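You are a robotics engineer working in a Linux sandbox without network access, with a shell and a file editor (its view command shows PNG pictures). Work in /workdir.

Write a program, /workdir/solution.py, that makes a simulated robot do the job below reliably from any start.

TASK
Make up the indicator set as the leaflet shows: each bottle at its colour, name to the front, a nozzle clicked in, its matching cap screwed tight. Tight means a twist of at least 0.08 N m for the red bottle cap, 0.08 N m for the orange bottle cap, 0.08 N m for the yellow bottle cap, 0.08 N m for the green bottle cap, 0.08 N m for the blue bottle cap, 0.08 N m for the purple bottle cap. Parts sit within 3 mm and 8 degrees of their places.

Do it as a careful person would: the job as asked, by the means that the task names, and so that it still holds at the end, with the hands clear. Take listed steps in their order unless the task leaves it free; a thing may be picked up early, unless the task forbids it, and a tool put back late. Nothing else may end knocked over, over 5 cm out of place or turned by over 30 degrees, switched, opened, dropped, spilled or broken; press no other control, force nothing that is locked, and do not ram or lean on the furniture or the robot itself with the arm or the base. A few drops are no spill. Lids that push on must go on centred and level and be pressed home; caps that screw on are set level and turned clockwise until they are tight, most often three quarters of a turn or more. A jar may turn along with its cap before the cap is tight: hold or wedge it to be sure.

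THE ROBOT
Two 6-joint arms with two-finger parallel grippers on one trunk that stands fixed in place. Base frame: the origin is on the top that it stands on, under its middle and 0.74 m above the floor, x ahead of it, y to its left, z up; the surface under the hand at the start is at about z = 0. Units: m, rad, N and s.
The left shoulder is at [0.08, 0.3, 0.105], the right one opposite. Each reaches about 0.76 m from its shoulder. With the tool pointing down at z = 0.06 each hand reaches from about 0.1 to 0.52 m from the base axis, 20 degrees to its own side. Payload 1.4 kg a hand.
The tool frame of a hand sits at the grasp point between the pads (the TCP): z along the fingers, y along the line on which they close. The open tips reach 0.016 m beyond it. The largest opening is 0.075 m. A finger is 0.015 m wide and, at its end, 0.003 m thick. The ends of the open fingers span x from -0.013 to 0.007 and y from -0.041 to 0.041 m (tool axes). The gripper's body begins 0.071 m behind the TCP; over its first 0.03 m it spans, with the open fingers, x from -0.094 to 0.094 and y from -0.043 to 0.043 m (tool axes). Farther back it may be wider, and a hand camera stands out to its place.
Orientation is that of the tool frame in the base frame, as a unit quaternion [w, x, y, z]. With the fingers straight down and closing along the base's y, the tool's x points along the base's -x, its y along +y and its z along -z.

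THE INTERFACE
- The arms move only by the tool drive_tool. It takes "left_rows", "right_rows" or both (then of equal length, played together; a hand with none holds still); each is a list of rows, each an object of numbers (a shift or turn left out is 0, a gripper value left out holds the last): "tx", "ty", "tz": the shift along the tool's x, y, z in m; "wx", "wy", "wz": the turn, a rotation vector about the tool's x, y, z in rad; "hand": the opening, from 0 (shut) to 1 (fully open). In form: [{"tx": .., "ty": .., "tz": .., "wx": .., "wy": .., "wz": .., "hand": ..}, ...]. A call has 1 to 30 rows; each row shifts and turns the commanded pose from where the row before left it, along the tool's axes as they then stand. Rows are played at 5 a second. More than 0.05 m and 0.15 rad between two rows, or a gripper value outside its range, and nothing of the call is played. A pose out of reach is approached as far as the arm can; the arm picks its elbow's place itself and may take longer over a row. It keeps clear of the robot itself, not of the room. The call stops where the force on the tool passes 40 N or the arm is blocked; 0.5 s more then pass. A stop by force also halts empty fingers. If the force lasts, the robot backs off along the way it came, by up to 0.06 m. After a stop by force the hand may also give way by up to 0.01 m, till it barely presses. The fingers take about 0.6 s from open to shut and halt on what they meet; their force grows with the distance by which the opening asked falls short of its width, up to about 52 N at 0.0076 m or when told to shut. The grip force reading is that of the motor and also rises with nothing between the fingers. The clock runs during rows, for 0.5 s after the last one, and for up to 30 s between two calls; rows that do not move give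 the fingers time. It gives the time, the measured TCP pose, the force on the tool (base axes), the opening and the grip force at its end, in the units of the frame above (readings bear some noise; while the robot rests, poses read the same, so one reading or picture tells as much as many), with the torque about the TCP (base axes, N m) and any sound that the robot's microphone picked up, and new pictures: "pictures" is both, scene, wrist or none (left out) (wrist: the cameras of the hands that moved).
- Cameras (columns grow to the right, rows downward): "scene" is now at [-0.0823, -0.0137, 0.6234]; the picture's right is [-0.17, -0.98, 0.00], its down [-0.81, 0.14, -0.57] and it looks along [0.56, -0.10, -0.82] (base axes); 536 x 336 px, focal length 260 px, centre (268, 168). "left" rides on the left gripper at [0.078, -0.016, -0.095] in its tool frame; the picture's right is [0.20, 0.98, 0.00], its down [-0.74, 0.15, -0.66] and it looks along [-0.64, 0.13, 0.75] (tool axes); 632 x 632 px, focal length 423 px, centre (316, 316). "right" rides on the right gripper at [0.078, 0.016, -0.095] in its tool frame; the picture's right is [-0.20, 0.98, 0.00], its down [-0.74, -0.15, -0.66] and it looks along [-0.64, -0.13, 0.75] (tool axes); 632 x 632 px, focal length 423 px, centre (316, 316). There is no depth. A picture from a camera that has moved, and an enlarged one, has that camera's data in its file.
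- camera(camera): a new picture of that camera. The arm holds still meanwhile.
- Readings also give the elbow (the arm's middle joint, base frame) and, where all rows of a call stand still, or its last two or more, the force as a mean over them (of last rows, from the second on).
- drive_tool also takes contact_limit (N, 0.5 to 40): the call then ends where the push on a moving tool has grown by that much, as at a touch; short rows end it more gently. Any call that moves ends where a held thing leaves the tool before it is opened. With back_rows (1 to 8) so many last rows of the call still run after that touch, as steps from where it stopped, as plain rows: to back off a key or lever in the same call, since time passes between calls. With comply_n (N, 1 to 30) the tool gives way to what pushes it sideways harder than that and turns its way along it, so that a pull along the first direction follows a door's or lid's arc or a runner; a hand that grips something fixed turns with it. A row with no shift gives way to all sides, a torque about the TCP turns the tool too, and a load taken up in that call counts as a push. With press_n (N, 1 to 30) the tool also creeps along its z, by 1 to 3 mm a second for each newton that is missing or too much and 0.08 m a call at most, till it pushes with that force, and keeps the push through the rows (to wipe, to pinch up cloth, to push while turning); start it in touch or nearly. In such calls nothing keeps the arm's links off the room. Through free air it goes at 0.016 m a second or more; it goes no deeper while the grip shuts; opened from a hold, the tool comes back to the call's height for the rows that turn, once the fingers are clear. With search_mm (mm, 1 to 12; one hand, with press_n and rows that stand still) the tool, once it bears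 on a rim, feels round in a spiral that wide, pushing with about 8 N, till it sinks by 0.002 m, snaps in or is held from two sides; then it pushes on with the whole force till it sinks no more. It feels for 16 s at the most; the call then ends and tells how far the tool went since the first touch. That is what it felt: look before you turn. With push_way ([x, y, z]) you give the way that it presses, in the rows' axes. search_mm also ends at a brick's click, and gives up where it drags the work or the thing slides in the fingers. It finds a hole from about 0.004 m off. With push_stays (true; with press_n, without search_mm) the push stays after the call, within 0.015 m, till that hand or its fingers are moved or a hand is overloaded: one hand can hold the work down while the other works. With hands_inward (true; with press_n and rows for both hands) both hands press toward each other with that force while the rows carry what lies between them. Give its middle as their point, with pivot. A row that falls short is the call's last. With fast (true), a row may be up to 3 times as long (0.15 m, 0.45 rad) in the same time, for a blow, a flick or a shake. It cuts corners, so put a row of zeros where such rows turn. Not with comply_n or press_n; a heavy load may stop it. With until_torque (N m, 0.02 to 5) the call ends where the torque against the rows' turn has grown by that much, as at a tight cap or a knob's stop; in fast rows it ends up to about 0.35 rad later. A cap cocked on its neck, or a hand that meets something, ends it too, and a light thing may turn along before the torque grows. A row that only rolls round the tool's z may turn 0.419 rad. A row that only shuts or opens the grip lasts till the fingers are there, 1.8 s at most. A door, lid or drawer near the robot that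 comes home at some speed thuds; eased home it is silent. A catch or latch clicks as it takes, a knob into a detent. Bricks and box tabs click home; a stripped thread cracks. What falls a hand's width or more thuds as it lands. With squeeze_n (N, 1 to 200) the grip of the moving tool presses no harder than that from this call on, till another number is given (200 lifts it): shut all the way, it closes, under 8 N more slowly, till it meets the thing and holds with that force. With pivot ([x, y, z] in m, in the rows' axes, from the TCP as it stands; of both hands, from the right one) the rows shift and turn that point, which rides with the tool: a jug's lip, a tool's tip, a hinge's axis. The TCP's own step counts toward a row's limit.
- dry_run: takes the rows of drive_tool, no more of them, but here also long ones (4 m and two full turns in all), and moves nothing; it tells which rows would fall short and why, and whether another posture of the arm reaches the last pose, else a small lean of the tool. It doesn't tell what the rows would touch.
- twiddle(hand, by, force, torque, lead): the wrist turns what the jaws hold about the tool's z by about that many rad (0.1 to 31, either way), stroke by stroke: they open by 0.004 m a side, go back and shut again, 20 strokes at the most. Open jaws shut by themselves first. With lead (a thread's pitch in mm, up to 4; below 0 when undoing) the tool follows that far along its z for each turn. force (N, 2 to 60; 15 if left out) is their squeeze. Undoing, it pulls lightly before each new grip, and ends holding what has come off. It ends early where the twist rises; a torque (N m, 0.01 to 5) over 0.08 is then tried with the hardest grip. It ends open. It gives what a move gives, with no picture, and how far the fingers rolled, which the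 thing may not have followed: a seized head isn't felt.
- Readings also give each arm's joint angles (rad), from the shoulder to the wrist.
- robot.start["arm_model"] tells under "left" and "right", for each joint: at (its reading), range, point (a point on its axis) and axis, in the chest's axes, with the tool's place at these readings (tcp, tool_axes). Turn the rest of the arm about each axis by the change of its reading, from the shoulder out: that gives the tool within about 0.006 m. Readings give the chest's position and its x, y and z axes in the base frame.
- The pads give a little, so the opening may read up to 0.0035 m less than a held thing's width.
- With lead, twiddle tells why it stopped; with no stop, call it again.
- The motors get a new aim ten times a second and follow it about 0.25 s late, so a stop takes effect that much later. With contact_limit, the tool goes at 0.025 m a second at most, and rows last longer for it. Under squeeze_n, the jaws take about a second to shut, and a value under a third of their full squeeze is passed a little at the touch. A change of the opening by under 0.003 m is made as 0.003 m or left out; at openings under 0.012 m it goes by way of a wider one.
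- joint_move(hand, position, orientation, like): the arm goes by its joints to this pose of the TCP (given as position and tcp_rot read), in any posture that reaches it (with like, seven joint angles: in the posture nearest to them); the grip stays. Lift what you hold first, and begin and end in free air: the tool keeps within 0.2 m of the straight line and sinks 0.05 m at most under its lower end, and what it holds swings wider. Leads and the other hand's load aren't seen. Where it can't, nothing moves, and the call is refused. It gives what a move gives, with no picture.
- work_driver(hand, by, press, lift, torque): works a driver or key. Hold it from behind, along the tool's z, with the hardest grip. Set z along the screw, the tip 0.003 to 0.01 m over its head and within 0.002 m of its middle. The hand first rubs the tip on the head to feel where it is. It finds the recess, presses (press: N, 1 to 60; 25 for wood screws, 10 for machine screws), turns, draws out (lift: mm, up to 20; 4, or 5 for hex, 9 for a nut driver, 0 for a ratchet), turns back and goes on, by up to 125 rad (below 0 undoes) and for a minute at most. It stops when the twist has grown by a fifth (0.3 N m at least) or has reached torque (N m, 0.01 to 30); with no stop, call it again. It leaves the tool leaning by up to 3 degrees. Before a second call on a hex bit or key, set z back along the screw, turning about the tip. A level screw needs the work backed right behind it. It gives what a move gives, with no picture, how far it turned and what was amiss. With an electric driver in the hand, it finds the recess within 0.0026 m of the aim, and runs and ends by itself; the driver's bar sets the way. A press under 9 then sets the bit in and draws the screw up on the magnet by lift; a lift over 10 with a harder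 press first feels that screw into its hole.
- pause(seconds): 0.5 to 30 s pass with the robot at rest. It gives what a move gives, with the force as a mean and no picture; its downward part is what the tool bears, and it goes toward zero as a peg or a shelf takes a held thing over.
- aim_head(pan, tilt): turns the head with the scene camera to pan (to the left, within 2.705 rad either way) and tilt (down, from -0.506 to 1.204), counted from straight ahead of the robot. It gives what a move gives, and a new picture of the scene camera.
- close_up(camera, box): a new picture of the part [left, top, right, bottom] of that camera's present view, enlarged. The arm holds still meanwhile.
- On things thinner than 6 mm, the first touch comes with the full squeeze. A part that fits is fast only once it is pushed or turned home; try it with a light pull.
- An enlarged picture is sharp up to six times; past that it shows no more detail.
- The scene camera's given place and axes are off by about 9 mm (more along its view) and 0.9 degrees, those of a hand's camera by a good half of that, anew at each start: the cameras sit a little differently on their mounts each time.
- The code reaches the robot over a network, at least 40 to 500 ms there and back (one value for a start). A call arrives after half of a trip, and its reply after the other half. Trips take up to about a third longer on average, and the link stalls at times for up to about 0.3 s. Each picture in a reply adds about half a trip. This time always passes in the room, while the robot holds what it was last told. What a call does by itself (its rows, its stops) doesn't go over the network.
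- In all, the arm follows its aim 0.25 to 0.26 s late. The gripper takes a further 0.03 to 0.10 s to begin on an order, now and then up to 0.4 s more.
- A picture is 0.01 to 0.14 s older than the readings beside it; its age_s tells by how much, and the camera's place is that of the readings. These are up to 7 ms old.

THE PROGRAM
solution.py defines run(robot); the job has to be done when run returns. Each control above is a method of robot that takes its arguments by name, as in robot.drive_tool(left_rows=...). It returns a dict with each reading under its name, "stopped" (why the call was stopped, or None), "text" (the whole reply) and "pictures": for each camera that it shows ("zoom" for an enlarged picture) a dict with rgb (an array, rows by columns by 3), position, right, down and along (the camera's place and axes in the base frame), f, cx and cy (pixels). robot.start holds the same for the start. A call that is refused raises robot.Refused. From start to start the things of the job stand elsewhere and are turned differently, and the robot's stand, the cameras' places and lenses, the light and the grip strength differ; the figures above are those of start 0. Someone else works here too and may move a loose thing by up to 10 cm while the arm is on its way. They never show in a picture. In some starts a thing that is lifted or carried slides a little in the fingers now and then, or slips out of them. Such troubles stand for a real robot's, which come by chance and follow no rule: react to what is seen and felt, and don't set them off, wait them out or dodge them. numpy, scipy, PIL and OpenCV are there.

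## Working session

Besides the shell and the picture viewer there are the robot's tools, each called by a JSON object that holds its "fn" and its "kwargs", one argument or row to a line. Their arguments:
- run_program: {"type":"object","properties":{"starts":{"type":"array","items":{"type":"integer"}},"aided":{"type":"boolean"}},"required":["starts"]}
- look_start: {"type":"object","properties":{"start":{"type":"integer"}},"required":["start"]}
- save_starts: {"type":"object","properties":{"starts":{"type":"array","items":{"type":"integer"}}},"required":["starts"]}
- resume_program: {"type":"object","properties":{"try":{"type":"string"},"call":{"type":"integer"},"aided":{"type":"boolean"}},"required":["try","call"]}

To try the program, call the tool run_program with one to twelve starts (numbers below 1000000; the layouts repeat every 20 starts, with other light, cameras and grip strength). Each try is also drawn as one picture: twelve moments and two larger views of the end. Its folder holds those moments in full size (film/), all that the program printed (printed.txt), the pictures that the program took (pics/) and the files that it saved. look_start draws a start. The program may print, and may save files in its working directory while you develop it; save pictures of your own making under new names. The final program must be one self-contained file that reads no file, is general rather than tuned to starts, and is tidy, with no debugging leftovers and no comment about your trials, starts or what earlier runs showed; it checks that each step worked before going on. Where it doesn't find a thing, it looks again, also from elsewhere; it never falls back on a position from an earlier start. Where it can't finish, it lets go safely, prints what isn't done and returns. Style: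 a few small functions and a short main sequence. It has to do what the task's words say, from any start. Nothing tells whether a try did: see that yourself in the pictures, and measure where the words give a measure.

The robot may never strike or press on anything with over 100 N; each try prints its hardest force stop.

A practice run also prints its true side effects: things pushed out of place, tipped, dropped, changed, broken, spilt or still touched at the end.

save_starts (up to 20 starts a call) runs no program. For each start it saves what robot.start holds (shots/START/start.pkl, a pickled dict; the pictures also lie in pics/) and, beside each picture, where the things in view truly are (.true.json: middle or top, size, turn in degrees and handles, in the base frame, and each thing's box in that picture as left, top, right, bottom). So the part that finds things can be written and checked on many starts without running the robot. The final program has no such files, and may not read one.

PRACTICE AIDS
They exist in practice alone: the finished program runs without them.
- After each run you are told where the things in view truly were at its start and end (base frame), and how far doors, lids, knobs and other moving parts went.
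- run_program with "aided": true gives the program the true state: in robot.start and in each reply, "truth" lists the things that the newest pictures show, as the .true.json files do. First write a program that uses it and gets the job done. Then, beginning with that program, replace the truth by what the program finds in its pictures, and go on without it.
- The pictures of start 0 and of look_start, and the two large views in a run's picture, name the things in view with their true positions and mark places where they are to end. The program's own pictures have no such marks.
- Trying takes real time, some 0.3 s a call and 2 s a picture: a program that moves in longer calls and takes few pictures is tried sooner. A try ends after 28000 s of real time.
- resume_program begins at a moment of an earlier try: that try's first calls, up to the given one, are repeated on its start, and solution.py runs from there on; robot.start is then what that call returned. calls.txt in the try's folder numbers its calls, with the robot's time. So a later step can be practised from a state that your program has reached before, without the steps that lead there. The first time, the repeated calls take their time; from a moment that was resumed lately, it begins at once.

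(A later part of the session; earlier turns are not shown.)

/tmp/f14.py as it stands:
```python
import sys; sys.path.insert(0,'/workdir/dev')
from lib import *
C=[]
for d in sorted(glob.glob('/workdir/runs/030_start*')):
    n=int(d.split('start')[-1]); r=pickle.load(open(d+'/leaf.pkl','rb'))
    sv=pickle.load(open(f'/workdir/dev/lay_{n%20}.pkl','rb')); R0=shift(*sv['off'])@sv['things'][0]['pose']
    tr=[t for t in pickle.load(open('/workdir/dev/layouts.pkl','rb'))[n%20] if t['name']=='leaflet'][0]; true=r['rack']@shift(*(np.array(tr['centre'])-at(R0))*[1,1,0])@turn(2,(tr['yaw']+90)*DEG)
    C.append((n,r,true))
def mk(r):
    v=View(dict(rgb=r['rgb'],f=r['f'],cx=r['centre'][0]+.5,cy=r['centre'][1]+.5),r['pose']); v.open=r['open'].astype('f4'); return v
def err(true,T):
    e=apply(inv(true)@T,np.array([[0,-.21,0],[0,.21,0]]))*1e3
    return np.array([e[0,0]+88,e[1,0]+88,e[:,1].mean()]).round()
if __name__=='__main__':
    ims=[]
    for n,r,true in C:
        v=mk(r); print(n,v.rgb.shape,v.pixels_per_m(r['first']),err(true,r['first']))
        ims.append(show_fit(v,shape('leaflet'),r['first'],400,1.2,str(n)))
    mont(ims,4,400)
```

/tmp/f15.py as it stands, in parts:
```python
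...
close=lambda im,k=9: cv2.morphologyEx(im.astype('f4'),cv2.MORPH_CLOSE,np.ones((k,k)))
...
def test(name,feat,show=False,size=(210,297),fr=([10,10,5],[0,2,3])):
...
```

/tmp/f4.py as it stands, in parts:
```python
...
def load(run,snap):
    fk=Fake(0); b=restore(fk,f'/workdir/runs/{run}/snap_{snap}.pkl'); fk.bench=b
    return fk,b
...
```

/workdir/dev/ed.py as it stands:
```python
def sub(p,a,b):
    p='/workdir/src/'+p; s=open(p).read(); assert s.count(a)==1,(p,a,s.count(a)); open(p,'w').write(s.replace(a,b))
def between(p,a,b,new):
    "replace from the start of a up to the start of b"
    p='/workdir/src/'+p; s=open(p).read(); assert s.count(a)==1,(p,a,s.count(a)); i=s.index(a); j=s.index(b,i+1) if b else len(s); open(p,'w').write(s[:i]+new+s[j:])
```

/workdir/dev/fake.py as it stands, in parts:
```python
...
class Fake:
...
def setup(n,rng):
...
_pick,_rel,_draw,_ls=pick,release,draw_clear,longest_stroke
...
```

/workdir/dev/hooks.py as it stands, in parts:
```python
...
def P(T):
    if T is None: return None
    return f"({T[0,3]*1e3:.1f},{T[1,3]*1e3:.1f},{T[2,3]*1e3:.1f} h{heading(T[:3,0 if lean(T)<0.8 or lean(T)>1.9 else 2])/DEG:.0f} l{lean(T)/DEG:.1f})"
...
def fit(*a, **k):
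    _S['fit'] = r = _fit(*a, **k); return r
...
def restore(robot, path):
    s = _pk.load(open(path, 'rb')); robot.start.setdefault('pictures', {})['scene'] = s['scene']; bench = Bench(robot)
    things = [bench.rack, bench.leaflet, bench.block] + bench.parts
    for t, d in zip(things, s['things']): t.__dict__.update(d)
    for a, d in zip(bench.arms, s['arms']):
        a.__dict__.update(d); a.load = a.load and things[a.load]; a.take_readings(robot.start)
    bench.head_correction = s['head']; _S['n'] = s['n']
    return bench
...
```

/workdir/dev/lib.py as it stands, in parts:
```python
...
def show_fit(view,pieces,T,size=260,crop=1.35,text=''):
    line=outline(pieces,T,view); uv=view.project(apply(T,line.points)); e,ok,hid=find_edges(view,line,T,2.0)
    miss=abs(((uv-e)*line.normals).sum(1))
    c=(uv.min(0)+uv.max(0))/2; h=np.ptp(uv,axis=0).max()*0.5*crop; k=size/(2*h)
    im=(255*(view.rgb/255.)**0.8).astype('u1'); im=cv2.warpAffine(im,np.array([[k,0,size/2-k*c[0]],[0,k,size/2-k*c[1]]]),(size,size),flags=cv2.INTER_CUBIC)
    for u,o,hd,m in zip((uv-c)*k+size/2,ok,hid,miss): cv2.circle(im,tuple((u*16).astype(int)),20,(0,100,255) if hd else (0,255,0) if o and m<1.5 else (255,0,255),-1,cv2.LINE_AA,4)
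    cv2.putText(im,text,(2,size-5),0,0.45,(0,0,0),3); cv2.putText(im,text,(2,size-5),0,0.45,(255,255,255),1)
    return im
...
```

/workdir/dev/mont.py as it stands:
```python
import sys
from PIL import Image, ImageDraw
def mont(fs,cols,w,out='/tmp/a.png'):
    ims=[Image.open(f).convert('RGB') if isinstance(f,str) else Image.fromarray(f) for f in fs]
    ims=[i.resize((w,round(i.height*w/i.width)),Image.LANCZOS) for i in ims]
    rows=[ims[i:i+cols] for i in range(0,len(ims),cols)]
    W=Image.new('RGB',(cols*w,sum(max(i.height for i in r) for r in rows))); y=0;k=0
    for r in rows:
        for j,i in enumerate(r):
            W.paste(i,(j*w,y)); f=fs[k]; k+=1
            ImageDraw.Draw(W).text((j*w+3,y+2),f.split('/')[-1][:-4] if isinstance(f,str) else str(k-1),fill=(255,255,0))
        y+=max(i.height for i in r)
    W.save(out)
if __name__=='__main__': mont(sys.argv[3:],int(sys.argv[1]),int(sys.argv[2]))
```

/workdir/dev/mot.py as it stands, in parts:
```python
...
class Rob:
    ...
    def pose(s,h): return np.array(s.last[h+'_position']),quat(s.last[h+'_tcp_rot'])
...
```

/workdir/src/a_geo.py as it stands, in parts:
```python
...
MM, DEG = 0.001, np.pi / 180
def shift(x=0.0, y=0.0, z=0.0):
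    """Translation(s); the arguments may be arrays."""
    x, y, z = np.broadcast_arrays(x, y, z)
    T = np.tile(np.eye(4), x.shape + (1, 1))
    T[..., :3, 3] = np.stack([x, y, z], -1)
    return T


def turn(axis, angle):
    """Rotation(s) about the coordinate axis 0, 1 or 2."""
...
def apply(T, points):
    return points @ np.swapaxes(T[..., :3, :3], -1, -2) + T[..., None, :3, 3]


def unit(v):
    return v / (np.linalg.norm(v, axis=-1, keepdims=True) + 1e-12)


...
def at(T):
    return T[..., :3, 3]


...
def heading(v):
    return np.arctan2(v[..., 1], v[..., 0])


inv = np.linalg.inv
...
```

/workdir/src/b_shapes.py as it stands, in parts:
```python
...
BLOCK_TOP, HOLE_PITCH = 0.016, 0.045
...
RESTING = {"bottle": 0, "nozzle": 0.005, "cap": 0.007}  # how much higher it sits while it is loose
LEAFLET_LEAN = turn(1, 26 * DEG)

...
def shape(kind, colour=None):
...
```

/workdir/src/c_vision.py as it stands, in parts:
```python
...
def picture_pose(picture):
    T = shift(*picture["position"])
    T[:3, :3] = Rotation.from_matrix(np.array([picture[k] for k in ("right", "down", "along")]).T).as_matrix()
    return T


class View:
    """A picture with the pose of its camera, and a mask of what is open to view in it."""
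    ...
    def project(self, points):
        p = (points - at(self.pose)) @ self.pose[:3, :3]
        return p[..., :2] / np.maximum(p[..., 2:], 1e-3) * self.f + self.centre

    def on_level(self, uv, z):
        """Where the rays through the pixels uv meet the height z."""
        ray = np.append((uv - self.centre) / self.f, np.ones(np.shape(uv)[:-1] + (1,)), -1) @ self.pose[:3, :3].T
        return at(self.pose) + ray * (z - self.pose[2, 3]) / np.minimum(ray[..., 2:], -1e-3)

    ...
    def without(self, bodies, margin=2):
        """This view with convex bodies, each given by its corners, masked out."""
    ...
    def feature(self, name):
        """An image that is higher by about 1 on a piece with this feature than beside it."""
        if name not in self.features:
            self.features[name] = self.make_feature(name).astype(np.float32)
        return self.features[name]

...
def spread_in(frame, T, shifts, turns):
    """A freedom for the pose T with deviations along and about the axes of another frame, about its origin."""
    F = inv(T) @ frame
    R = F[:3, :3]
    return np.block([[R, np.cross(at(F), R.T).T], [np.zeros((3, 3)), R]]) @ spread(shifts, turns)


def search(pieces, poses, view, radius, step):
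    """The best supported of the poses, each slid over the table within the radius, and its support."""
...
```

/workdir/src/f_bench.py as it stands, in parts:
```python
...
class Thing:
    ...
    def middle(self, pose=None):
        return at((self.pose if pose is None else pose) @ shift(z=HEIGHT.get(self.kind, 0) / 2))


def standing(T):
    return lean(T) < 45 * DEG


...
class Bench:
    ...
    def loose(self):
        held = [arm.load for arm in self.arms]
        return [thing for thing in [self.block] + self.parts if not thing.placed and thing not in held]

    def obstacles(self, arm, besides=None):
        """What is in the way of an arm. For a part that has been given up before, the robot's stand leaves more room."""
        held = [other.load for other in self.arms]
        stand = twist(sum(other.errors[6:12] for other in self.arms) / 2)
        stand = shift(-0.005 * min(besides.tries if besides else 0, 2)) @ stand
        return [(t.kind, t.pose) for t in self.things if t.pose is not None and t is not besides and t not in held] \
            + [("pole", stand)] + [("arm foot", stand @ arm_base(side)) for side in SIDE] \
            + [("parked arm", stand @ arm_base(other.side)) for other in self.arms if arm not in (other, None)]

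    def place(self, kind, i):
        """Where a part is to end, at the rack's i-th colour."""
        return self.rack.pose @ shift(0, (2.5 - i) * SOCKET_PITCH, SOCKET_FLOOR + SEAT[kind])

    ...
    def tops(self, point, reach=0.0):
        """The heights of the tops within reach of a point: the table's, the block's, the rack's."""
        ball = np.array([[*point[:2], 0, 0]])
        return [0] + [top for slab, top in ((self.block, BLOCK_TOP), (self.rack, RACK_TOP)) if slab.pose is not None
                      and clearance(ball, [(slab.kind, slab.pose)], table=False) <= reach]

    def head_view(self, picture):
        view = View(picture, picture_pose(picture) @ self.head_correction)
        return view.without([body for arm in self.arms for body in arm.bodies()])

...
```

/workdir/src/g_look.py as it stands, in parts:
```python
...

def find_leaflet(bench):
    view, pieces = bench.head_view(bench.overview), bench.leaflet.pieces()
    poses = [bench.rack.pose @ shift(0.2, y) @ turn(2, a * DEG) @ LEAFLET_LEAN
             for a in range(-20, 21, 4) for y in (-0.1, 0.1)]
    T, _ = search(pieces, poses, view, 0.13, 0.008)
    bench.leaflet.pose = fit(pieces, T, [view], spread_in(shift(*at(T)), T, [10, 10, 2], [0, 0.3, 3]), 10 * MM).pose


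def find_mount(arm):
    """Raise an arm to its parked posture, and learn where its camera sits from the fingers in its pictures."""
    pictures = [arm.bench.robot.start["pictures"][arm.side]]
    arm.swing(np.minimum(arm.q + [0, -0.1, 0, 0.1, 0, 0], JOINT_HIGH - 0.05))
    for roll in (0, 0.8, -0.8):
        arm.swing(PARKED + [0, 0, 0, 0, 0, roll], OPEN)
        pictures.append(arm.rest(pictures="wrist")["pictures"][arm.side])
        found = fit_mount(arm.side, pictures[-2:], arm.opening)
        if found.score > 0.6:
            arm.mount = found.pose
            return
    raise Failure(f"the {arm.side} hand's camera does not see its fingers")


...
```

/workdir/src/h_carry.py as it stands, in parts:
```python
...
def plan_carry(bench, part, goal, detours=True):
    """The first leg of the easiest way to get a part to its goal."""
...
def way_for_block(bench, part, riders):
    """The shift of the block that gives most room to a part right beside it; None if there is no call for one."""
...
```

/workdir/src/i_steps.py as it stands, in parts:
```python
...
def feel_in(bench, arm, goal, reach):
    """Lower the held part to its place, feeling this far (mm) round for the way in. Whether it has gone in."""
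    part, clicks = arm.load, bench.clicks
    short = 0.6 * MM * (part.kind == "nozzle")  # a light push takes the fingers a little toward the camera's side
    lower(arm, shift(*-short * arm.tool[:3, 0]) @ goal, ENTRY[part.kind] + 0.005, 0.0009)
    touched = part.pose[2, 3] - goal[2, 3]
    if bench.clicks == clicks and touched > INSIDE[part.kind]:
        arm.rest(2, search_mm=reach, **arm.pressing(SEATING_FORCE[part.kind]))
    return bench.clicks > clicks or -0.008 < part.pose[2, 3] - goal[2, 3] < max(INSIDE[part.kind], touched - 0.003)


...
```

View /tmp/a.png

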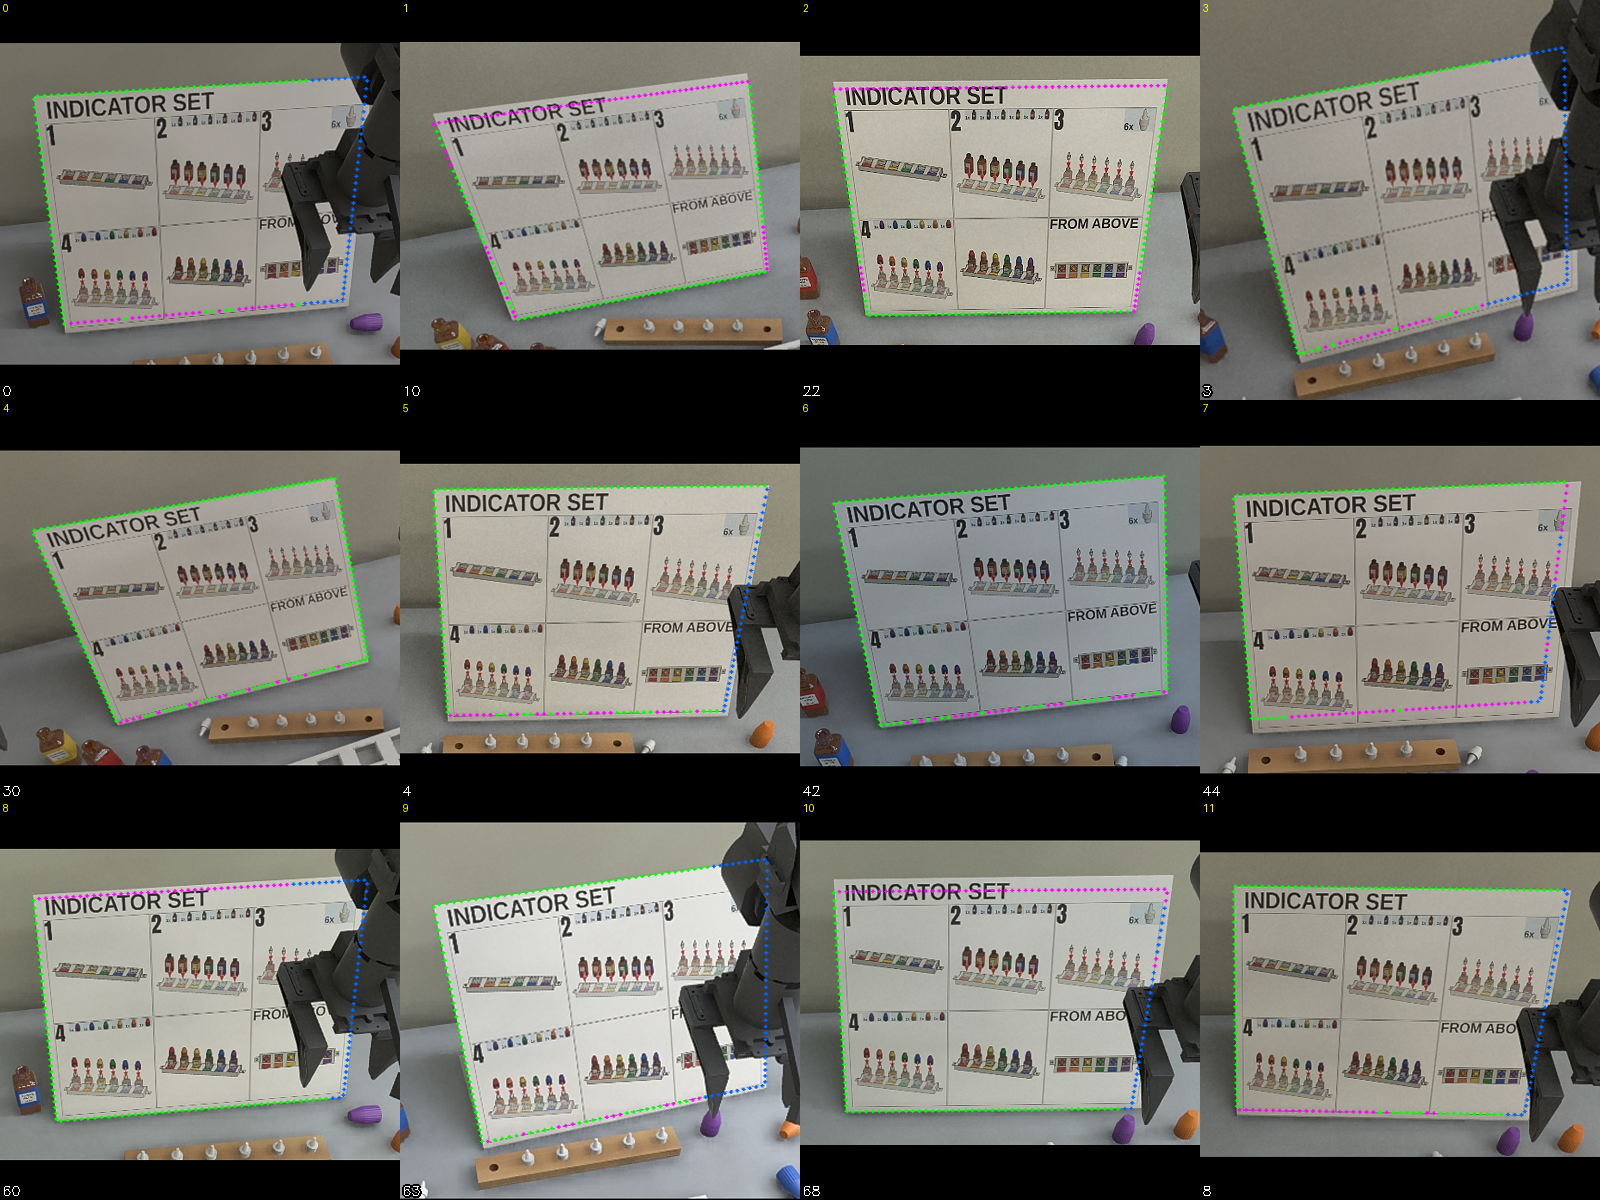

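```bash
cd /workdir && python3 - <<'E'
import pickle
L=pickle.load(open('/workdir/dev/layouts.pkl','rb'))
for n in (0,2,4,8): print([t for t in L[n] if t['name']=='leaflet'])
E
cat > /tmp/f16.py <<'E'
import sys; sys.path.insert(0,'/tmp')
from f15 import *
for size in [(212,305),(215,310),(215,315),(218,315)]:
    test(str(size),lambda v: close(v.feature('light')),size==(215,310),size)
E
python3 /tmp/f16.py
```

```text
[{'name': 'leaflet', 'centre': [0.516, -0.205, 0.133], 'size': [0.42, 0.193, 0.265], 'yaw': -93.0, 'tilt': 0, 'foot_top_z': [0.0, 0.265]}]
[{'name': 'leaflet', 'centre': [0.551, -0.07, 0.133], 'size': [0.42, 0.193, 0.265], 'yaw': -93.0, 'tilt': 0, 'foot_top_z': [0.0, 0.265], 'box': [0, 229, 63, 387]}]
[{'name': 'leaflet', 'centre': [0.554, -0.141, 0.133], 'size': [0.42, 0.193, 0.265], 'yaw': -90.0, 'tilt': 0, 'foot_top_z': [0.0, 0.265]}]
[{'name': 'leaflet', 'centre': [0.582, -0.16, 0.133], 'size': [0.42, 0.193, 0.265], 'yaw': -93.0, 'tilt': 0, 'foot_top_z': [0.0, 0.265]}]
(212, 305)
[[  0.    10.    22.     3.    30.     4.    42.    44.    60.    63.    68.     8.  ]
 [ -5.   -11.    -7.    -1.    -4.    -3.    -5.     6.    -2.    -4.    23.     2.  ]
 [ -2.    -8.    -2.    -4.    -5.    -4.    -4.     1.    -7.    -0.    16.    -1.  ]
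 [ -0.     2.     3.    -1.     1.    -3.     1.    -2.    -4.     1.     1.    -3.  ]
 [  0.     6.     3.    -1.    -6.    -2.    -5.    -1.    -4.    -4.     1.    -6.  ]
 [ 28.3   28.    27.7   24.3   24.    24.1   29.9   25.7   25.6   23.6   24.5   23.8 ]
 [  1.     0.99   1.     1.     0.76   1.     1.     0.6    1.     1.     0.65   1.  ]]
(215, 310)
[[  0.    10.    22.     3.    30.     4.    42.    44.    60.    63.    68.     8.  ]
 [ -0.    -3.    -4.   -18.   -26.   -19.   -24.     4.    -5.   -27.     4.   -19.  ]
 [ -2.    -1.     1.   -20.   -28.   -19.   -25.    -1.   -10.   -21.    -2.   -23.  ]
 [ -4.     2.     2.    -3.   -13.    -6.    -9.    -6.    -7.    -1.    -4.    -8.  ]
 [ -3.    -3.    -4.     1.     0.    -1.     0.     2.     0.     1.     4.    -1.  ]
 [ 23.5   28.3   29.3   28.    29.6   28.7   26.4   24.2   27.9   28.    24.7   24.4 ]
 [  0.82   0.98   0.84   0.78   0.52   0.67   0.43   1.     0.65   0.75   0.99   0.66]]
(215, 315)
[[  0.    10.    22.     3.    30.     4.    42.    44.    60.    63.    68.     8.  ]
 [ -4.    -7.    -2.   -26.   -39.   -35.   -38.    10.    -5.   -35.    11.   -33.  ]
 [ -5.    -4.     2.   -28.   -42.   -36.   -38.     6.   -10.   -30.     5.   -37.  ]
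 [ -4.     2.     2.    -3.   -17.    -9.   -13.    -5.    -7.    -0.    -1.    -9.  ]
 [  1.     1.    -2.    -1.     2.     3.     1.    -5.     0.     0.    -4.     1.  ]
 [ 28.4   29.7   29.3   28.    29.6   24.7   26.1   23.4   24.2   24.1   29.1   26.5 ]
 [  0.64   0.68   0.68   0.78   0.51   0.8    0.47   0.9    0.65   0.77   0.94   0.66]]
(218, 315)
[[  0.    10.    22.     3.    30.     4.    42.    44.    60.    63.    68.     8.  ]
 [ -4.    -0.    20.   -25.   -39.   -35.   -38.    10.    -5.   -35.    11.   -33.  ]
 [ -5.     3.    37.   -28.   -41.   -35.   -37.     6.   -10.   -30.     5.   -37.  ]
 [ -8.     3.     6.    -5.   -20.   -11.   -13.    -8.   -10.    -3.    -4.   -12.  ]
 [  1.    -7.     2.     0.     1.     2.     1.    -6.     0.     0.    -4.     1.  ]
 [ 24.2   29.8   26.2   24.3   29.6   28.5   29.6   23.4   26.    24.1   28.9   26.5 ]
 [  0.62   0.88   0.38   0.78   0.51   0.8    0.53   0.9    0.65   0.75   0.98   0.66]]
```

```bash
cd /workdir && cat > /tmp/f17.py <<'E'
import sys; sys.path.insert(0,'/workdir/dev')
from lib import *
C=pickle.load(open('/tmp/leaf.pkl','rb'))
def find(rack,view,zs,L,refine):
    pieces=shape('leaflet'); LEAN=turn(1,L*DEG)
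    poses = [rack @ shift(0.2, y, z) @ turn(2, a * DEG) @ LEAN for a in range(-20, 21, 4) for y in (-0.1, 0.1) for z in zs]
    T, _ = search(pieces, poses, view, 0.13, 0.008)
    if refine:
        sight=unit(at(T@shift(z=0.15))-at(view.pose))
        F=shift(*at(T))
        T,_=search(pieces,[shift(*sight*d)@F@turn(2,a*DEG)@inv(F)@T for a in (-4,-2,0,2,4) for d in np.arange(-0.04,0.021,0.01)],view,0.015,0.003)
    f = fit(pieces, T, [view], spread_in(shift(*at(T)), T, [10, 10, 10], [0, 1, 3]), 10 * MM); T=f.pose
    foot=view.on_level(view.project(at(T)),0)
    return shift(*foot-at(T))@T,f
def test(name,*a,show=False):
    E=[]; ims=[]; t=time.time()
    for n,pic,hc,rack,bodies,true in C:
        v=View(pic,picture_pose(pic)@hc).without(bodies)
        T,f=find(rack,v,*a); e=apply(inv(true)@T,np.array([[0,-.21,0],[0,.21,0]]))*1e3
        E.append([e[0,0]+88,e[1,0]+88,e[:,1].mean(),f.pose[2,3]*1e3,f.score*100]); ims.append((n,v,f.pose))
    E=np.array(E)
    print(name,len(C),'%.1fs'%((time.time()-t)/len(C)),'median',np.median(E,0).round(1),'p5',np.percentile(E,5,0).round(),'p95',np.percentile(E,95,0).round(),'bad',[(C[i][0],*E[i].round().astype(int).tolist()) for i in np.flatnonzero(abs(E[:,:3]+[4,4,0]).max(1)>12)],flush=True)
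    if show: mont([show_fit(ims[i][1],shape('leaflet'),ims[i][2],300,1.4,str(ims[i][0])) for i in np.argsort(-abs(E[:,:3]).max(1))[:8]],4,300)
if __name__=='__main__':
    test('z',(0,0.015),27,False)
    test('refine',(0.006,),27,True,show=True)
E
timeout 570 python3 /tmp/f17.py
```

```text
z 35 0.6s median [-4.3 -2.5 -1.4 13.2 94.4] p5 [-9. -8. -6.  2. 75.] p95 [ 12.   7.   4.  18. 100.] bad [(25, 10, 4, 0, 2, 100), (44, 18, 9, -6, 18, 90), (68, 19, 18, -1, 18, 94)]
refine 35 0.3s median [-2.9 -3.2 -2.3 12.3 98.1] p5 [-8. -8. -8.  3. 81.] p95 [  6.   4.   4.  25. 100.] bad [(21, 0, 8, 3, 10, 85)]
```

```bash
cd /workdir && cat > /tmp/e2.py <<'E'
exec(open('/workdir/dev/ed.py').read())
between('g_look.py','def find_leaflet(bench):','def find_mount','''def find_leaflet(bench):
    """Find the leaflet, for the arms to keep clear of. Its foot on the table tells its distance better than its size."""
    view, pieces = bench.head_view(bench.overview), bench.leaflet.pieces()
    poses = [bench.rack.pose @ shift(0.2, y) @ turn(2, a * DEG) for a in range(-20, 21, 4) for y in (-0.1, 0.1)]
    T, _ = search(pieces, shift(z=0.006) @ poses @ LEAFLET_LEAN, view, 0.13, 0.008)
    sight = unit(at(T @ shift(z=0.15)) - at(view.pose))
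    poses = [shift(*at(T) + sight * farther * MM) @ turn(2, heading(T[:, 0]) + a * DEG) @ LEAFLET_LEAN
             for a in range(-4, 5, 2) for farther in range(-40, 21, 10)]
    T, _ = search(pieces, poses, view, 0.015, 0.003)
    T = fit(pieces, T, [view], spread_in(shift(*at(T)), T, 10, [0, 1, 3]), 10 * MM).pose
    bench.leaflet.pose = shift(*view.on_level(view.project(at(T)), 0) - at(T)) @ T


''')
sub('g_look.py','''"""Find the leaflet, for the arms to keep clear of. Its foot on the table tells its distance better than its size."""''','''"""Find the leaflet, for the arms to keep clear of. Where its foot meets the table tells how far off it is."""''')
sub('b_shapes.py','turn(1, 26 * DEG)','turn(1, 27 * DEG)')
sub('f_bench.py','''"""What is in the way of an arm. For a part that has been given up before, the robot's stand leaves more room."""''','''"""What is in the way of an arm. To get at a part that has given trouble, it may go nearer to the stand."""''')
sub('i_steps.py','''    short = 0.6 * MM * (part.kind == "nozzle")  # a light push takes the fingers a little toward the camera's side
''','''    short = 0.6 * MM * (part.kind == "nozzle")  # as it is pushed, it moves a little along the tool's x
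''')
E
python3 /tmp/e2.py && awk 'length>120' src/*.py; cat > /tmp/f13.py <<'E'
import sys; sys.path.insert(0,'/tmp')
from f12 import *
test('now',lambda v: close(v.feature('light')),True)
E
python3 /tmp/f13.py; grep -n "arms=\[\]" -r dev | head; cat dev/fake.py | head -80
```

```text
now median [-2.9 -3.2 -2.3] p5 [-8. -8. -8.] p95 [6. 4. 4.] bad []
dev/lib.py:32:    b.rack,b.leaflet,b.block=ts[:3]; b.parts=ts[3:]; b.bottles,b.caps,b.nozzles=ts[3:9],ts[9:15],ts[15:]; b.arms=[]; b.things=ts
"""Kinematic stand-in with oracle perception, to exercise planning on the saved layouts."""
import sys,os,glob,pickle,json,time
os.environ['LOGTO']='/tmp/fake.txt'; os.chdir('/tmp')
for _f in sorted(glob.glob('/workdir/src/*.py'))+['/workdir/dev/hooks.py']: exec(compile(open(_f).read(),_f,'exec'))
LAY=pickle.load(open('/workdir/dev/layouts.pkl','rb'))
class Fake:
    class Refused(Exception): pass
    def __init__(s,n):
        s.start=pickle.load(open(f'/workdir/shots/{n}/start.pkl','rb')); s.T={}; s.w={h:0.075 for h in SIDE}; s.t=0; s.width=0.032; s.calls=0; s.pics=0; s.turned=0
        for h in SIDE:
            T=shift(*s.start[h+'_position']); T[:3,:3]=Rotation.from_quat(np.roll(s.start[h+'_tcp_rot'],-1)).as_matrix(); s.T[h]=T
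    def reply(s):
        r=dict(stopped=None,text='',clock=s.t,pictures={})
        for h in SIDE: r.update({h+'_position':at(s.T[h]).tolist(),h+'_tcp_rot':np.roll(Rotation.from_matrix(s.T[h][:3,:3]).as_quat(),1).tolist(),h+'_gripper_width':s.w[h],h+'_ft_force':[0,0,0],h+'_grip_force':0})
        return r
    def drive_tool(s,**k):
        s.calls+=1; s.t+=0.8; stop=None
        for h in SIDE:
            rows=k.get(h+'_rows',[]); assert len(rows)<=30
            for r in rows:
                d=np.array([r.get(a,0) for a in ('tx','ty','tz','wx','wy','wz')]); assert np.linalg.norm(d[:3])<=0.05 and np.linalg.norm(d[3:])<=0.15,d
                if 'until_torque' in k:
                    s.turned+=np.linalg.norm(d[3:])
                    if s.turned>12.6: stop='torque'; break
                if k.get('contact_limit')==4:
                    arm=s.bench.arms[h=='right']; low=fingertips(arm,true_frames(h,inverse(h,s.T[h]@twist(d)),arm.errors)[-1])
                    if low<0: s.T[h]=shift(z=-low)@s.T[h]@twist(d); stop='touch'; break
                s.T[h]=s.T[h]@twist(d); s.t+=0.2; joint_room(inverse(h,s.T[h]))>-0.001 or OUT.append('LIMIT')
                if 'hand' in r: s.w[h]=r['hand']*0.075 if r['hand']>0 else s.width
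        return {**s.reply(),'stopped':stop,**({'heard':'snap'} if k.get('press_n',0)>20 else {})}
def setup(n,rng):
    fk=Fake(n); b=fk.bench=Bench(fk); th=LAY[n]
    blk=[t for t in th if t['name']=='nozzle block']; sv=pickle.load(open(f'/workdir/dev/lay_{n}.pkl','rb')); off=shift(*sv['off'])
    b.rack.pose,b.leaflet.pose=(off@t['pose'] for t in sv['things'][:2])
    b.block.pose=shift(*blk[0]['centre'][:2])@turn(2,(blk[0]['yaw']+90)*DEG) if blk else off@sv['things'][2]['pose']
    nz=[]; th=[{**t,'centre':[0.1639,-0.237,0.02]} if n==10 and t['name']=='yellow bottle cap' else t for t in th]
    for t in th:
        x,y,_=t['centre']; c=t['name'].split()[0]
        if 'dropper bottle' in t['name']: p=b.bottles[COLOURS.index(c)]; p.pose=shift(x,y)@turn(2,(t['yaw']+90)*DEG); p.faces[0]=1
        elif 'cap' in t['name']: b.caps[COLOURS.index(c)].pose=lying('cap',x,y,t['yaw']*DEG) if t['tilt']>45 else shift(x,y)
        elif 'dropper nozzle' in t['name'] and t['tilt']>45: nz.append(lying('nozzle',x,y,t['yaw']*DEG))
    H=b.seats("nozzle")
    for T in nz: H.pop(0 if T[1,3]>b.block.pose[1,3] else -1)
    for p,T in zip(b.nozzles,sorted(nz+H,key=lambda T:-T[1,3])): p.pose=T
    for p in b.bottles+b.caps:
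        while p.pose is None:
            x,y=rng.uniform(0.14,0.45),b.rack.pose[1,3]+rng.uniform(0.3,0.46)*(1 if p.kind=='bottle' else -1)
            if clearance(np.array([[[x,y,0.02,0.001]]]),b.obstacles(None),table=False)[0]>0.035: p.pose=shift(x,y); p.faces[0]=1
    return fk,b
def _look(arm):
    arm.rest(); arm.bench.robot.pics+=1
    if len(arm.sightings)<8: arm.sightings.append(0)
Arm.look=_look; Bench.observe=lambda s,v:s.loose(); measure_hold=lambda arm,v:None; rise_of=lambda *a:0; check_bottles=lambda b:None
Thing.lose=lambda s:None
OUT=[]
_ft=feel_table
def feel_table(*a): OUT[-1]+='t'; return _ft(*a)
_pick,_rel,_draw,_ls=pick,release,draw_clear,longest_stroke
def pick(b,arm,part,tool): OUT.append(f"{str(part)[0]}{arm.side[0].upper()}{180-lean(tool)/DEG:.0f}"); b.robot.width=WIDTH[part.kind]; _pick(b,arm,part,tool)
def release(arm):
    if arm.load: OUT[-1]+=f">{180-lean(arm.tool)/DEG:.0f}"+('' if is_sunk(arm.load.pose) else '+' if standing(arm.load.pose) else '-')
    arm.bench.robot.turned=0; _rel(arm)
_sb=slide_block
def slide_block(b,p):
    b.robot.width=0.039; r=_sb(b,p)
    if r: OUT.append('BLOCK%s'%(b.block_shift[:2]*1e3).round())
    return r
def draw_clear(b,p): OUT.append('draw'); _draw(b,p)
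def longest_stroke(b,c,w):
    b.robot.turned=0; arm,t=_ls(b,c,w); OUT[-1]+=f"/{arm.side[0].upper()}{len(t)}s{180-lean(t[0])/DEG:.0f}"; return arm,t
def ready(b):
    for arm in b.arms:
        arm.swing(np.minimum(arm.q+[0,-0.1,0,0.1,0,0],JOINT_HIGH-0.05)); arm.swing(PARKED)
    for arm in b.arms[::-1]: calibrate(b,arm)
if __name__=='__main__':
  for n in map(int,sys.argv[1:]):
    fk,b=setup(n%20,np.random.default_rng(n)); t0=time.time(); OUT.clear()
    for a in b.arms: a.errors=USUAL_ERRORS+ERROR_SPREAD*np.random.default_rng([n,a.side=='left']).normal(0,0.7,18)*(n>=20)
    L('=== start',n); ready(b); t1=fk.t
    for step,parts,bases in ((rack_bottle,b.bottles,[b.rack]*6),(fit_nozzle,b.nozzles,b.bottles),(screw_cap,b.caps,b.nozzles)):
```

```bash
cd /workdir && sed -i "s/b.arms=\[\]; b.things=ts/b.arms=[]; b.things=ts; b.block_shift=np.zeros(3)/" dev/lib.py && grep -n "obstacles" src/f_bench.py && cat > /tmp/f4.py <<'E'
import sys; sys.path.insert(0,'/workdir/dev')
from fake import *
import fake
def load(run,snap):
    fk=Fake(0); b=restore(fk,f'/workdir/runs/{run}/snap_{snap}.pkl'); fk.bench=b
    return fk,b
fk,b=load('029_start60','screw_cap1')
cap=b.caps[2]; print(P(cap.pose), [a.errors[6:12] for a in b.arms])
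class Stop(Exception): pass
def aim_(bench,arm,part,tool,opening): raise Stop(P(tool)+' '+arm.side)
fake.aim=aim_
for cap.tries in (0,1,2):
    pl=plan_carry(b,cap,b.place('cap',2))
    try: fake._draw(b,cap)
    except (Stop,Failure) as e: d=str(e)
    print(cap.tries,'cost',pl.cost,P(pl.tool),pl.arm.side,'| draw',d)
E
python3 /tmp/f4.py; (timeout 500 python3 dev/fake.py 0 20 40 60 3 23 10 30 16 36 > /tmp/fa.txt 2>&1 &  timeout 500 python3 dev/fake.py 80 100 120 43 63 50 70 56 4 8 > /tmp/fb.txt 2>&1; wait); cut -c1-330 /tmp/fa.txt /tmp/fb.txt
```

```text
147:    def obstacles(self, arm, besides=None):
(126.3,-321.0,-0.0 h-1 l0.0) [array([ 0.0057,  0.0043, -0.0021, -0.0003, -0.0114, -0.0003]), array([-0.0101, -0.0012,  0.0002, -0.0005, -0.0172, -0.0009])]
0 cost inf (119.9,-320.9,6.6 h-1 l45.0) left | draw (127.8,-323.7,41.5 h120 l160.0) right
1 cost inf (119.9,-320.9,6.6 h-1 l45.0) left | draw (127.8,-323.7,28.5 h120 l160.0) right
2 cost 4.418535601238001 (127.8,-323.7,21.5 h119 l160.0) right | draw (127.8,-323.7,28.5 h120 l160.0) right
0 | rL0>0+ oR20>20+ yL20>20+ gL0>0+ gR0>0+ bL40>40+ bR0>0+ pR10>10+ | nR0>0 nR0>0 nR0>0 nR0>0 nR0>0 nR10>10 | rR0t>0/R31s0 oR0t>0/R31s0 yR20>20/R31s0 gR0t>0- gR35t>40+ gR0t>0/R31s0 bR0t>0/R26s0 pR40t>35+ pR0t>0/R26s10 t 1054 calls 506 cpu 21 
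20 | rL0>0+ oL10>10+ yL20>20+ gL0>0+ gR0>0+ bL40>40+ bR0>0+ pR20>20+ | nR10>10 nR0>0 nR0>0 nR0>0 nR10>10 nR10>10 | rR0t>0/R31s0 oR0t>0/R31s0 yR10t>10/R31s0 gR0t>0- gR35t>40+ gR0t>0/R30s0 bR0t>0/R26s10 pR40t>35+ pR0t>0/R26s10 t 1058 calls 510 cpu 16 
40 | rL0>0+ oL10>10+ yL20>20+ gL10>10+ gR0>0+ bL40>40+ bR0>0+ pR10>10+ | nR0>0 nR0>0 nR0>0 nR0>0 nR0>0 nR0>0 | rR0t>0/R31s0 oR0t>0/R31s0 yR10t>10/R31s0 gR0t>0- gR35t>40+ gR0t>0/R31s0 bR0t>0/R27s0 pR40t>35+ pR0t>0/R27s0 t 1047 calls 506 cpu 16 
60 | rL0>0+ oL10>10+ yL0>0+ yR0>0+ gL10>10+ gR0>0+ bL40>40+ bR0>0+ pR10>10+ | nR10>10 nR10>10 nR10>10 nR10>10 nR10>10 nR10>10 | rR10t>10/R26s10 oR0t>0/R27s10 drawt yR0t>0/R26s10 gR0t>0- gR35t>40+ gR10t>10/R24s10 bR10t>10/R23s10 pR40t>35+ pR10t>10/R22s10 t 1100 calls 540 cpu 20 
3 | rL0>0+ oL0>0+ yL10>10+ gL20>20+ bL20>20+ bR0>0+ pR20>20+ | nR40t>35+ nL10t>10 nR10>10 nR10>10 nR0>0 nR0>0 nR0>0 | rR10t>10/L31s0 oR40t>35+ oR0t>0/R31s0 yR0t>0/R31s0 gR10t>10/R31s0 bR40t>35+ bR0t>0/R31s0 pR0t>0/R31s0 t 1048 calls 506 cpu 16 
23 | rL0>0+ oL0>0+ yL10>10+ gL0>0+ gR0>0+ bL30>30+ bR0>0+ pR20>20+ | nR40t>35+ nL0t>0 nR10>10 nR10>10 nR10>10 nR10>10 nR10>10 | rR10t>10/L31s0 oR40t>35+ oR10t>10/R23s10 yR10>10/R25s10 gR10t>10/R25s10 bR40t>35+ bR10t>10/R25s10 pR10t>10/R25s10 t 1088 calls 540 cpu 17 
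10 | rL10>10+ oL0>0+ yL10>10+ gL0>0+ gR0>0+ bL0>0+ bR0>0+ pL0>0+ pR0>0+ | nR0t>0- nR30t>45+ nL0t>0t BLOCK[ -1. -36.] nL0t>0- nL35t>40+ nL10t>10 nR0>0 nR0>0 nR0>0 nR10>10 | rR10t>10/L31s0 oR10t>10/R31s0 draw yR0t>0/R31s0 gR40t>35+ gR0t>0/R31s0 bR0t>0- bR35t>40+ bR0t>0/R29s0 pR0t>0/R26s10 t 1221 calls 592 cpu 28 
30 | rL10>10+ oL0>0+ yL10>10+ gL0>0+ gR0>0+ bL0>0+ bR0>0+ pL0>0+ pR0>0+ | nR0t>0- nR30t>45+ nL0t>0t BLOCK[ -1. -36.] nL0t>0- nL35t>40+ nL10t>10 nR0>0 nR0>0 nR0>0 nR10>10 | rR10t>10/L31s0 oR10t>10/R31s0 draw yR0t>0/R31s0 gR40t>35+ gR0t>0/R31s0 bR0t>0- bR35t>40+ bR0t>0/R28s0 pR0t>0/R26s10 t 1205 calls 592 cpu 25 
16 | rL10>10+ oL0>0+ yL0>0+ gL10>10+ gR0>0+ bL10>10+ bL0>0+ bR0>0+ pL0>0+ pR10>10+ | nL0>0 nR0>0 nR0>0 nR0>0 nR10>10 nR10>10 | rR10t>10/R31s0 oR0t>0/R31s0 yR0t>0/R31s0 gR0t>0- gR30t>45+ gR0t>0/R29s0 bR0t>0- bR40t>35+ bR0t>0/R25s10 pR10t>10/R15s10 t 1130 calls 556 cpu 21 
36 | rL10>10+ oL0>0+ yL10>10+ draw gL0>0+ gR0>0+ bL20>20+ bL0>0+ bR0>0+ pL0>0+ pR10>10+ | nL10>10 nR10>10 nR10>10 nR10>10 nR10>10 nR20>20 | rR10t>10/L31s0 oR0t>0/R31s0 yR0t>0/R31s0 gR0t>0- gR35t>40+ gR0t>0/R26s10 bR35t>40+ bR10t>10/R23s10 pR10t>10/R14s10 t 1126 calls 558 cpu 20 
80 | rL0>0+ oR20>20+ yL20>20+ draw gL0>0+ gR0>0+ bL40>40+ bR0>0+ pR10>10+ | nR10>10 nR10>10 nR10>10 nR10>10 nR10>10 nR10>10 | rR0t>0/R31s0 oR0t>0/R31s0 drawt yR0t>0/R31s0 gR0t>0- gR35t>40+ gR0t>0/R27s10 bR0t>0/R25s10 pR40t>35+ pR0t>0/R25s10 t 1089 calls 533 cpu 20 
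100 | rL0>0+ oL0>0+ yL20>20+ gL10>10+ gR0>0+ bL40>40+ bR0>0+ pR10>10+ | nR0>0 nR0>0 nR0>0 nR0>0 nR0>0 nR0>0 | rR0t>0/R31s0 oR0t>0/R31s0 yR20>20/R31s0 gR0t>0- gR35t LIMIT LIMIT LIMIT LIMIT LIMIT LIMIT LIMIT LIMIT LIMIT LIMIT LIMIT LIMIT LIMIT LIMIT LIMIT LIMIT LIMIT LIMIT LIMIT LIMIT LIMIT LIMIT LIMIT LIMIT LIMIT LIMIT>40+ gR0t>0
120 | rL0>0+ oL0>0+ yL0>0+ yR0>0+ gL0>0+ gR0>0+ bL40>40+ bR0>0+ pR10>10+ | nR10>10 nR10>10 nR10>10 nR10>10 nR10>10 nR10>10 | rR0t>0/L31s0 oR0t>0/R31s0 yR20>20/R27s0 gR0t>0- gR35t>40+ gR0t>0/R26s10 bR10t>10/R24s10 pR40t>35+ pR10t>10/R25s10 t 1081 calls 527 cpu 16 
43 | rL0>0+ oL0>0+ yL10>10+ gL0>0+ gR0>0+ bL20>20+ bR0>0+ pR20>20+ | nR40t>35+ nL0t>0 nR10>10 nR10>10 nR10>10 nR10>10 nR10>10 | rR10t>10/L31s0 oR40t>35+ oR10t>10/R24s10 yR0t>0/R26s10 gR10t>10/R27s10 bR40t>35+ bR0t>0/R27s10 pR0t>0/R26s10 t 1065 calls 525 cpu 17 
63 | rL0>0+ oL10>10+ yL10>10+ gL0>0+ gR0>0+ bL20>20+ bR0>0+ pR10>10+ | nR40t>35+ nL10t>10 nR10>10 nR0>0 nR0>0 nR0>0 nR0>0 | rR10t>10/L24s10 oR40t>35+ oR0t>0/R31s0 yR0t>0/R31s0 gR10t>10/R31s0 bR40t>35+ bR0t>0/R31s0 pR0t>0/R31s0 t 1076 calls 526 cpu 16 
50 | rL10>10+ oL0>0+ yL10>10+ gL0>0+ gR0>0+ bL0>0+ bR0>0+ pL0>0+ pR0>0+ | nL0>0 nR0t>0- nR30t>45+ nR10t>10t BLOCK[  0. -37.] nL0t>0- nL30t>45+ nR10t>10 nR10>10 nR10>10 nR10>10 | rR10t>10/L31s0 oR10t>10/L31s0 draw yR0t>0/R31s0 gR40t>35+ gR0t>0/R26s10 bR0t>0- bR35t>41+ bR0t>0/R25s10 pR10t>10/R23s10 t 1230 calls 601 cpu 27 
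70 | rL10>10+ oL0>0+ yL10>10+ gL0>0+ gR0>0+ bL0>0+ bR0>0+ pL0>0+ pR0>0+ | nR0t>0- nR30t>45+ nL0t>0t BLOCK[ -1. -36.] nL0t>0- nL30t>45+ nL10t>10 nR0>0 nR0>0 nR0>0 nR10>10 | rR10t>10/L31s0 oR10t>10/R31s0 draw yR0t>0/R31s0 gR40t>35+ gR0t>0/R31s0 bR0t>0- bR35t>41+ bR0t>0/R29s0 pR0t>0/R26s10 t 1225 calls 590 cpu 27 
56 | rL10>10+ oL0>0+ yL0>0+ draw gL0>0+ gR0>0+ bL10>10+ bR0>0+ pL0>0+ pR0>0+ | nL0>0 nR0>0 nR0>0 nR0>0 nR10>10 nR10>10 | rR0t>0/R31s0 oR0t>0/R31s0 yR0t>0/R31s0 gR0t>0- gR30t>46+ gR0t>0/R27s0 bR40t>36+ bR10t>10/R24s10 pR10t>10/R18s10 t 1107 calls 538 cpu 25 
Trouble at yellow: the nozzle cannot be gripped where it is.
Trouble at yellow: the nozzle cannot be gripped where it is.
Trouble at yellow: the nozzle cannot be gripped where it is.
Trouble at yellow: the nozzle cannot be gripped where it is.
Trouble at yellow: the nozzle cannot be gripped where it is.
4 | rL10>10+ oL0>0+ yL0>0+ gL10>10+ bL0>0+ bR0>0+ pL0>0+ pR0>0+ | nL10>10t BLOCK[ -1. -35.] nL15t>15- nL30t>45+ nL10t>10 draw nR10>10 nR0>0 nR0>0 draw draw draw draw | rR20t>20/L31s0 oR10t>10/L31s0 gR0t>0/R31s0 bR30t>45+ bR0t>0/R31s0 pR0t>0/R28s10 t 964 calls 470 cpu 24 UNDONE
8 | rL20>20+ oL0>0+ yL0>0+ gL10>10+ bL0>0+ bR0>0+ pL0>0+ pR0>0+ | nL0>0 nR0t>0- nR30t>45+ nL10t>10 nR10>10 nR0>0 nR0>0 nR0>0 | rR20t>20/L31s0 oR10t>10/L31s0 yR0t>0/R31s0 gR0t>0/R31s0 bR0t>0/R31s0 pR0t>0/R31s0 t 1034 calls 502 cpu 18 
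```

```bash
cd /workdir && grep -h "block way" runs/0[12]*/log.txt | head -30; grep -l "block way" runs/0[12]*/log.txt; cat > /tmp/f18.py <<'E'
import sys; sys.path.insert(0,'/workdir/dev')
from fake import *
import fake
for n in (4,24,2,5,10,19):
    fk,b=setup(n%20,np.random.default_rng(n))
    print(n,'block',P(b.block.pose),'rack',P(b.rack.pose),'leaf',P(b.leaflet.pose))
    riders = [thing for thing in b.loose() if thing.pose is not None and BLOCK_TOP in b.tops(thing.middle())]
    for z in b.nozzles:
        if not standing(z.pose):
            w=way_for_block(b,z,riders); print('  ',P(z.pose),(at(inv(b.block.pose)@shift(*z.middle()))*1e3).round(),P(w), plan_carry(b,z,b.place('nozzle',2)).cost)
E
python3 /tmp/f18.py
```

```text
[ 241  451.8   665]    block way nozzle (9.6,35.7,0.0 h0 l0.0) (352.4,-30.4,0.0 h173 l0.0)
[ 295  540.8   754]    block way nozzle (0.0,37.0,0.0 h0 l0.0) (424.2,-83.9,0.0 h1 l0.0)
[ 286  603.4   830]    block way nozzle (-0.0,-37.0,0.0 h0 l0.0) (325.5,-55.9,0.0 h164 l0.0)
[ 211  369.7   536]    block way nozzle (9.6,35.7,0.0 h0 l0.0) (305.4,-94.3,0.0 h170 l0.0)
[ 182  342.2   559]    block way blue bottle (10.0,-17.3,0.0 h0 l0.0) (379.8,-26.8,0.0 h162 l0.0)
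[ 801 1511.2  2343]    block way orange cap (-45.9,25.4,0.0 h0 l0.0) (385.3,-43.0,0.0 h163 l0.0)
[ 911 1715.3  2671]    block way orange cap (53.2,-14.1,0.0 h0 l0.0) (341.0,-18.0,0.0 h163 l0.0)
[ 932 1754.0  2723]    block way orange cap (-54.9,15.4,0.0 h0 l0.0) (393.3,-31.8,0.0 h163 l0.0)
[ 961 2203.3  3376]    block way yellow cap (-9.6,-35.7,0.0 h0 l0.0) (407.9,-34.2,0.0 h21 l0.0)
[ 214  390.6   654]    block way nozzle (0.0,37.0,0.0 h0 l0.0) (415.9,-30.6,0.0 h1 l0.0)
runs/026_start42/log.txt
runs/026_start44/log.txt
runs/026_start50/log.txt
runs/026_start59/log.txt
runs/027_start12/log.txt
runs/027_start9/log.txt
runs/029_start65/log.txt
4 block (399.4,-61.8,0.0 h0 l0.0) rack (279.9,-63.2,0.0 h0 l0.0) leaf (473.5,-139.6,0.6 h0 l26.0)
   (413.5,91.4,7.5 h159 l90.0) [  0. 159.   8.] (-0.0,-37.0,0.0 h0 l0.0) 5.842539080848848
   (384.1,-208.0,7.5 h-40 l90.0) [  -4. -156.    8.] None 7.208308269111518
24 block (399.4,-61.8,0.0 h0 l0.0) rack (279.9,-63.2,0.0 h0 l0.0) leaf (473.5,-139.6,0.6 h0 l26.0)
   (413.5,91.4,7.5 h159 l90.0) [  0. 159.   8.] (-0.0,-37.0,0.0 h0 l0.0) 5.842539080848848
   (384.1,-208.0,7.5 h-40 l90.0) [  -4. -156.    8.] None 7.208308269111518
2 block (361.0,-29.0,0.0 h-8 l0.0) rack (277.6,-60.9,0.0 h-1 l0.0) leaf (459.6,-64.3,0.5 h-4 l26.0)
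   (316.0,-160.6,7.5 h-33 l90.0) [ -12. -143.    8.] (18.5,32.0,0.0 h0 l0.0) inf
5 block (417.0,-17.0,0.0 h1 l0.0) rack (278.6,-10.7,0.0 h-1 l0.0) leaf (498.2,63.2,0.8 h-8 l26.0)
   (418.4,-155.0,7.5 h-123 l90.0) [ -10. -151.    8.] (9.6,35.7,0.0 h0 l0.0) inf
10 block (325.0,-57.0,0.0 h-17 l0.0) rack (226.4,-112.6,0.0 h-0 l0.0) leaf (452.2,9.4,0.4 h-4 l26.0)
   (364.3,89.9,7.5 h-35 l90.0) [  9. 147.   8.] (-0.0,-37.0,0.0 h0 l0.0) inf
   (359.3,-258.6,7.5 h-171 l90.0) [  78. -190.    8.] None 5.375786282343561
19 block (307.4,-92.9,0.0 h171 l0.0) rack (228.5,-61.1,0.0 h-0 l0.0) leaf (427.3,-167.7,0.0 h6 l26.0)
   (359.3,103.0,7.5 h149 l90.0) [  -5. -207.    8.] None 7.589339100014408
   (286.0,-230.1,7.5 h-130 l90.0) [  6. 152.   8.] (9.6,35.7,0.0 h0 l0.0) inf
```

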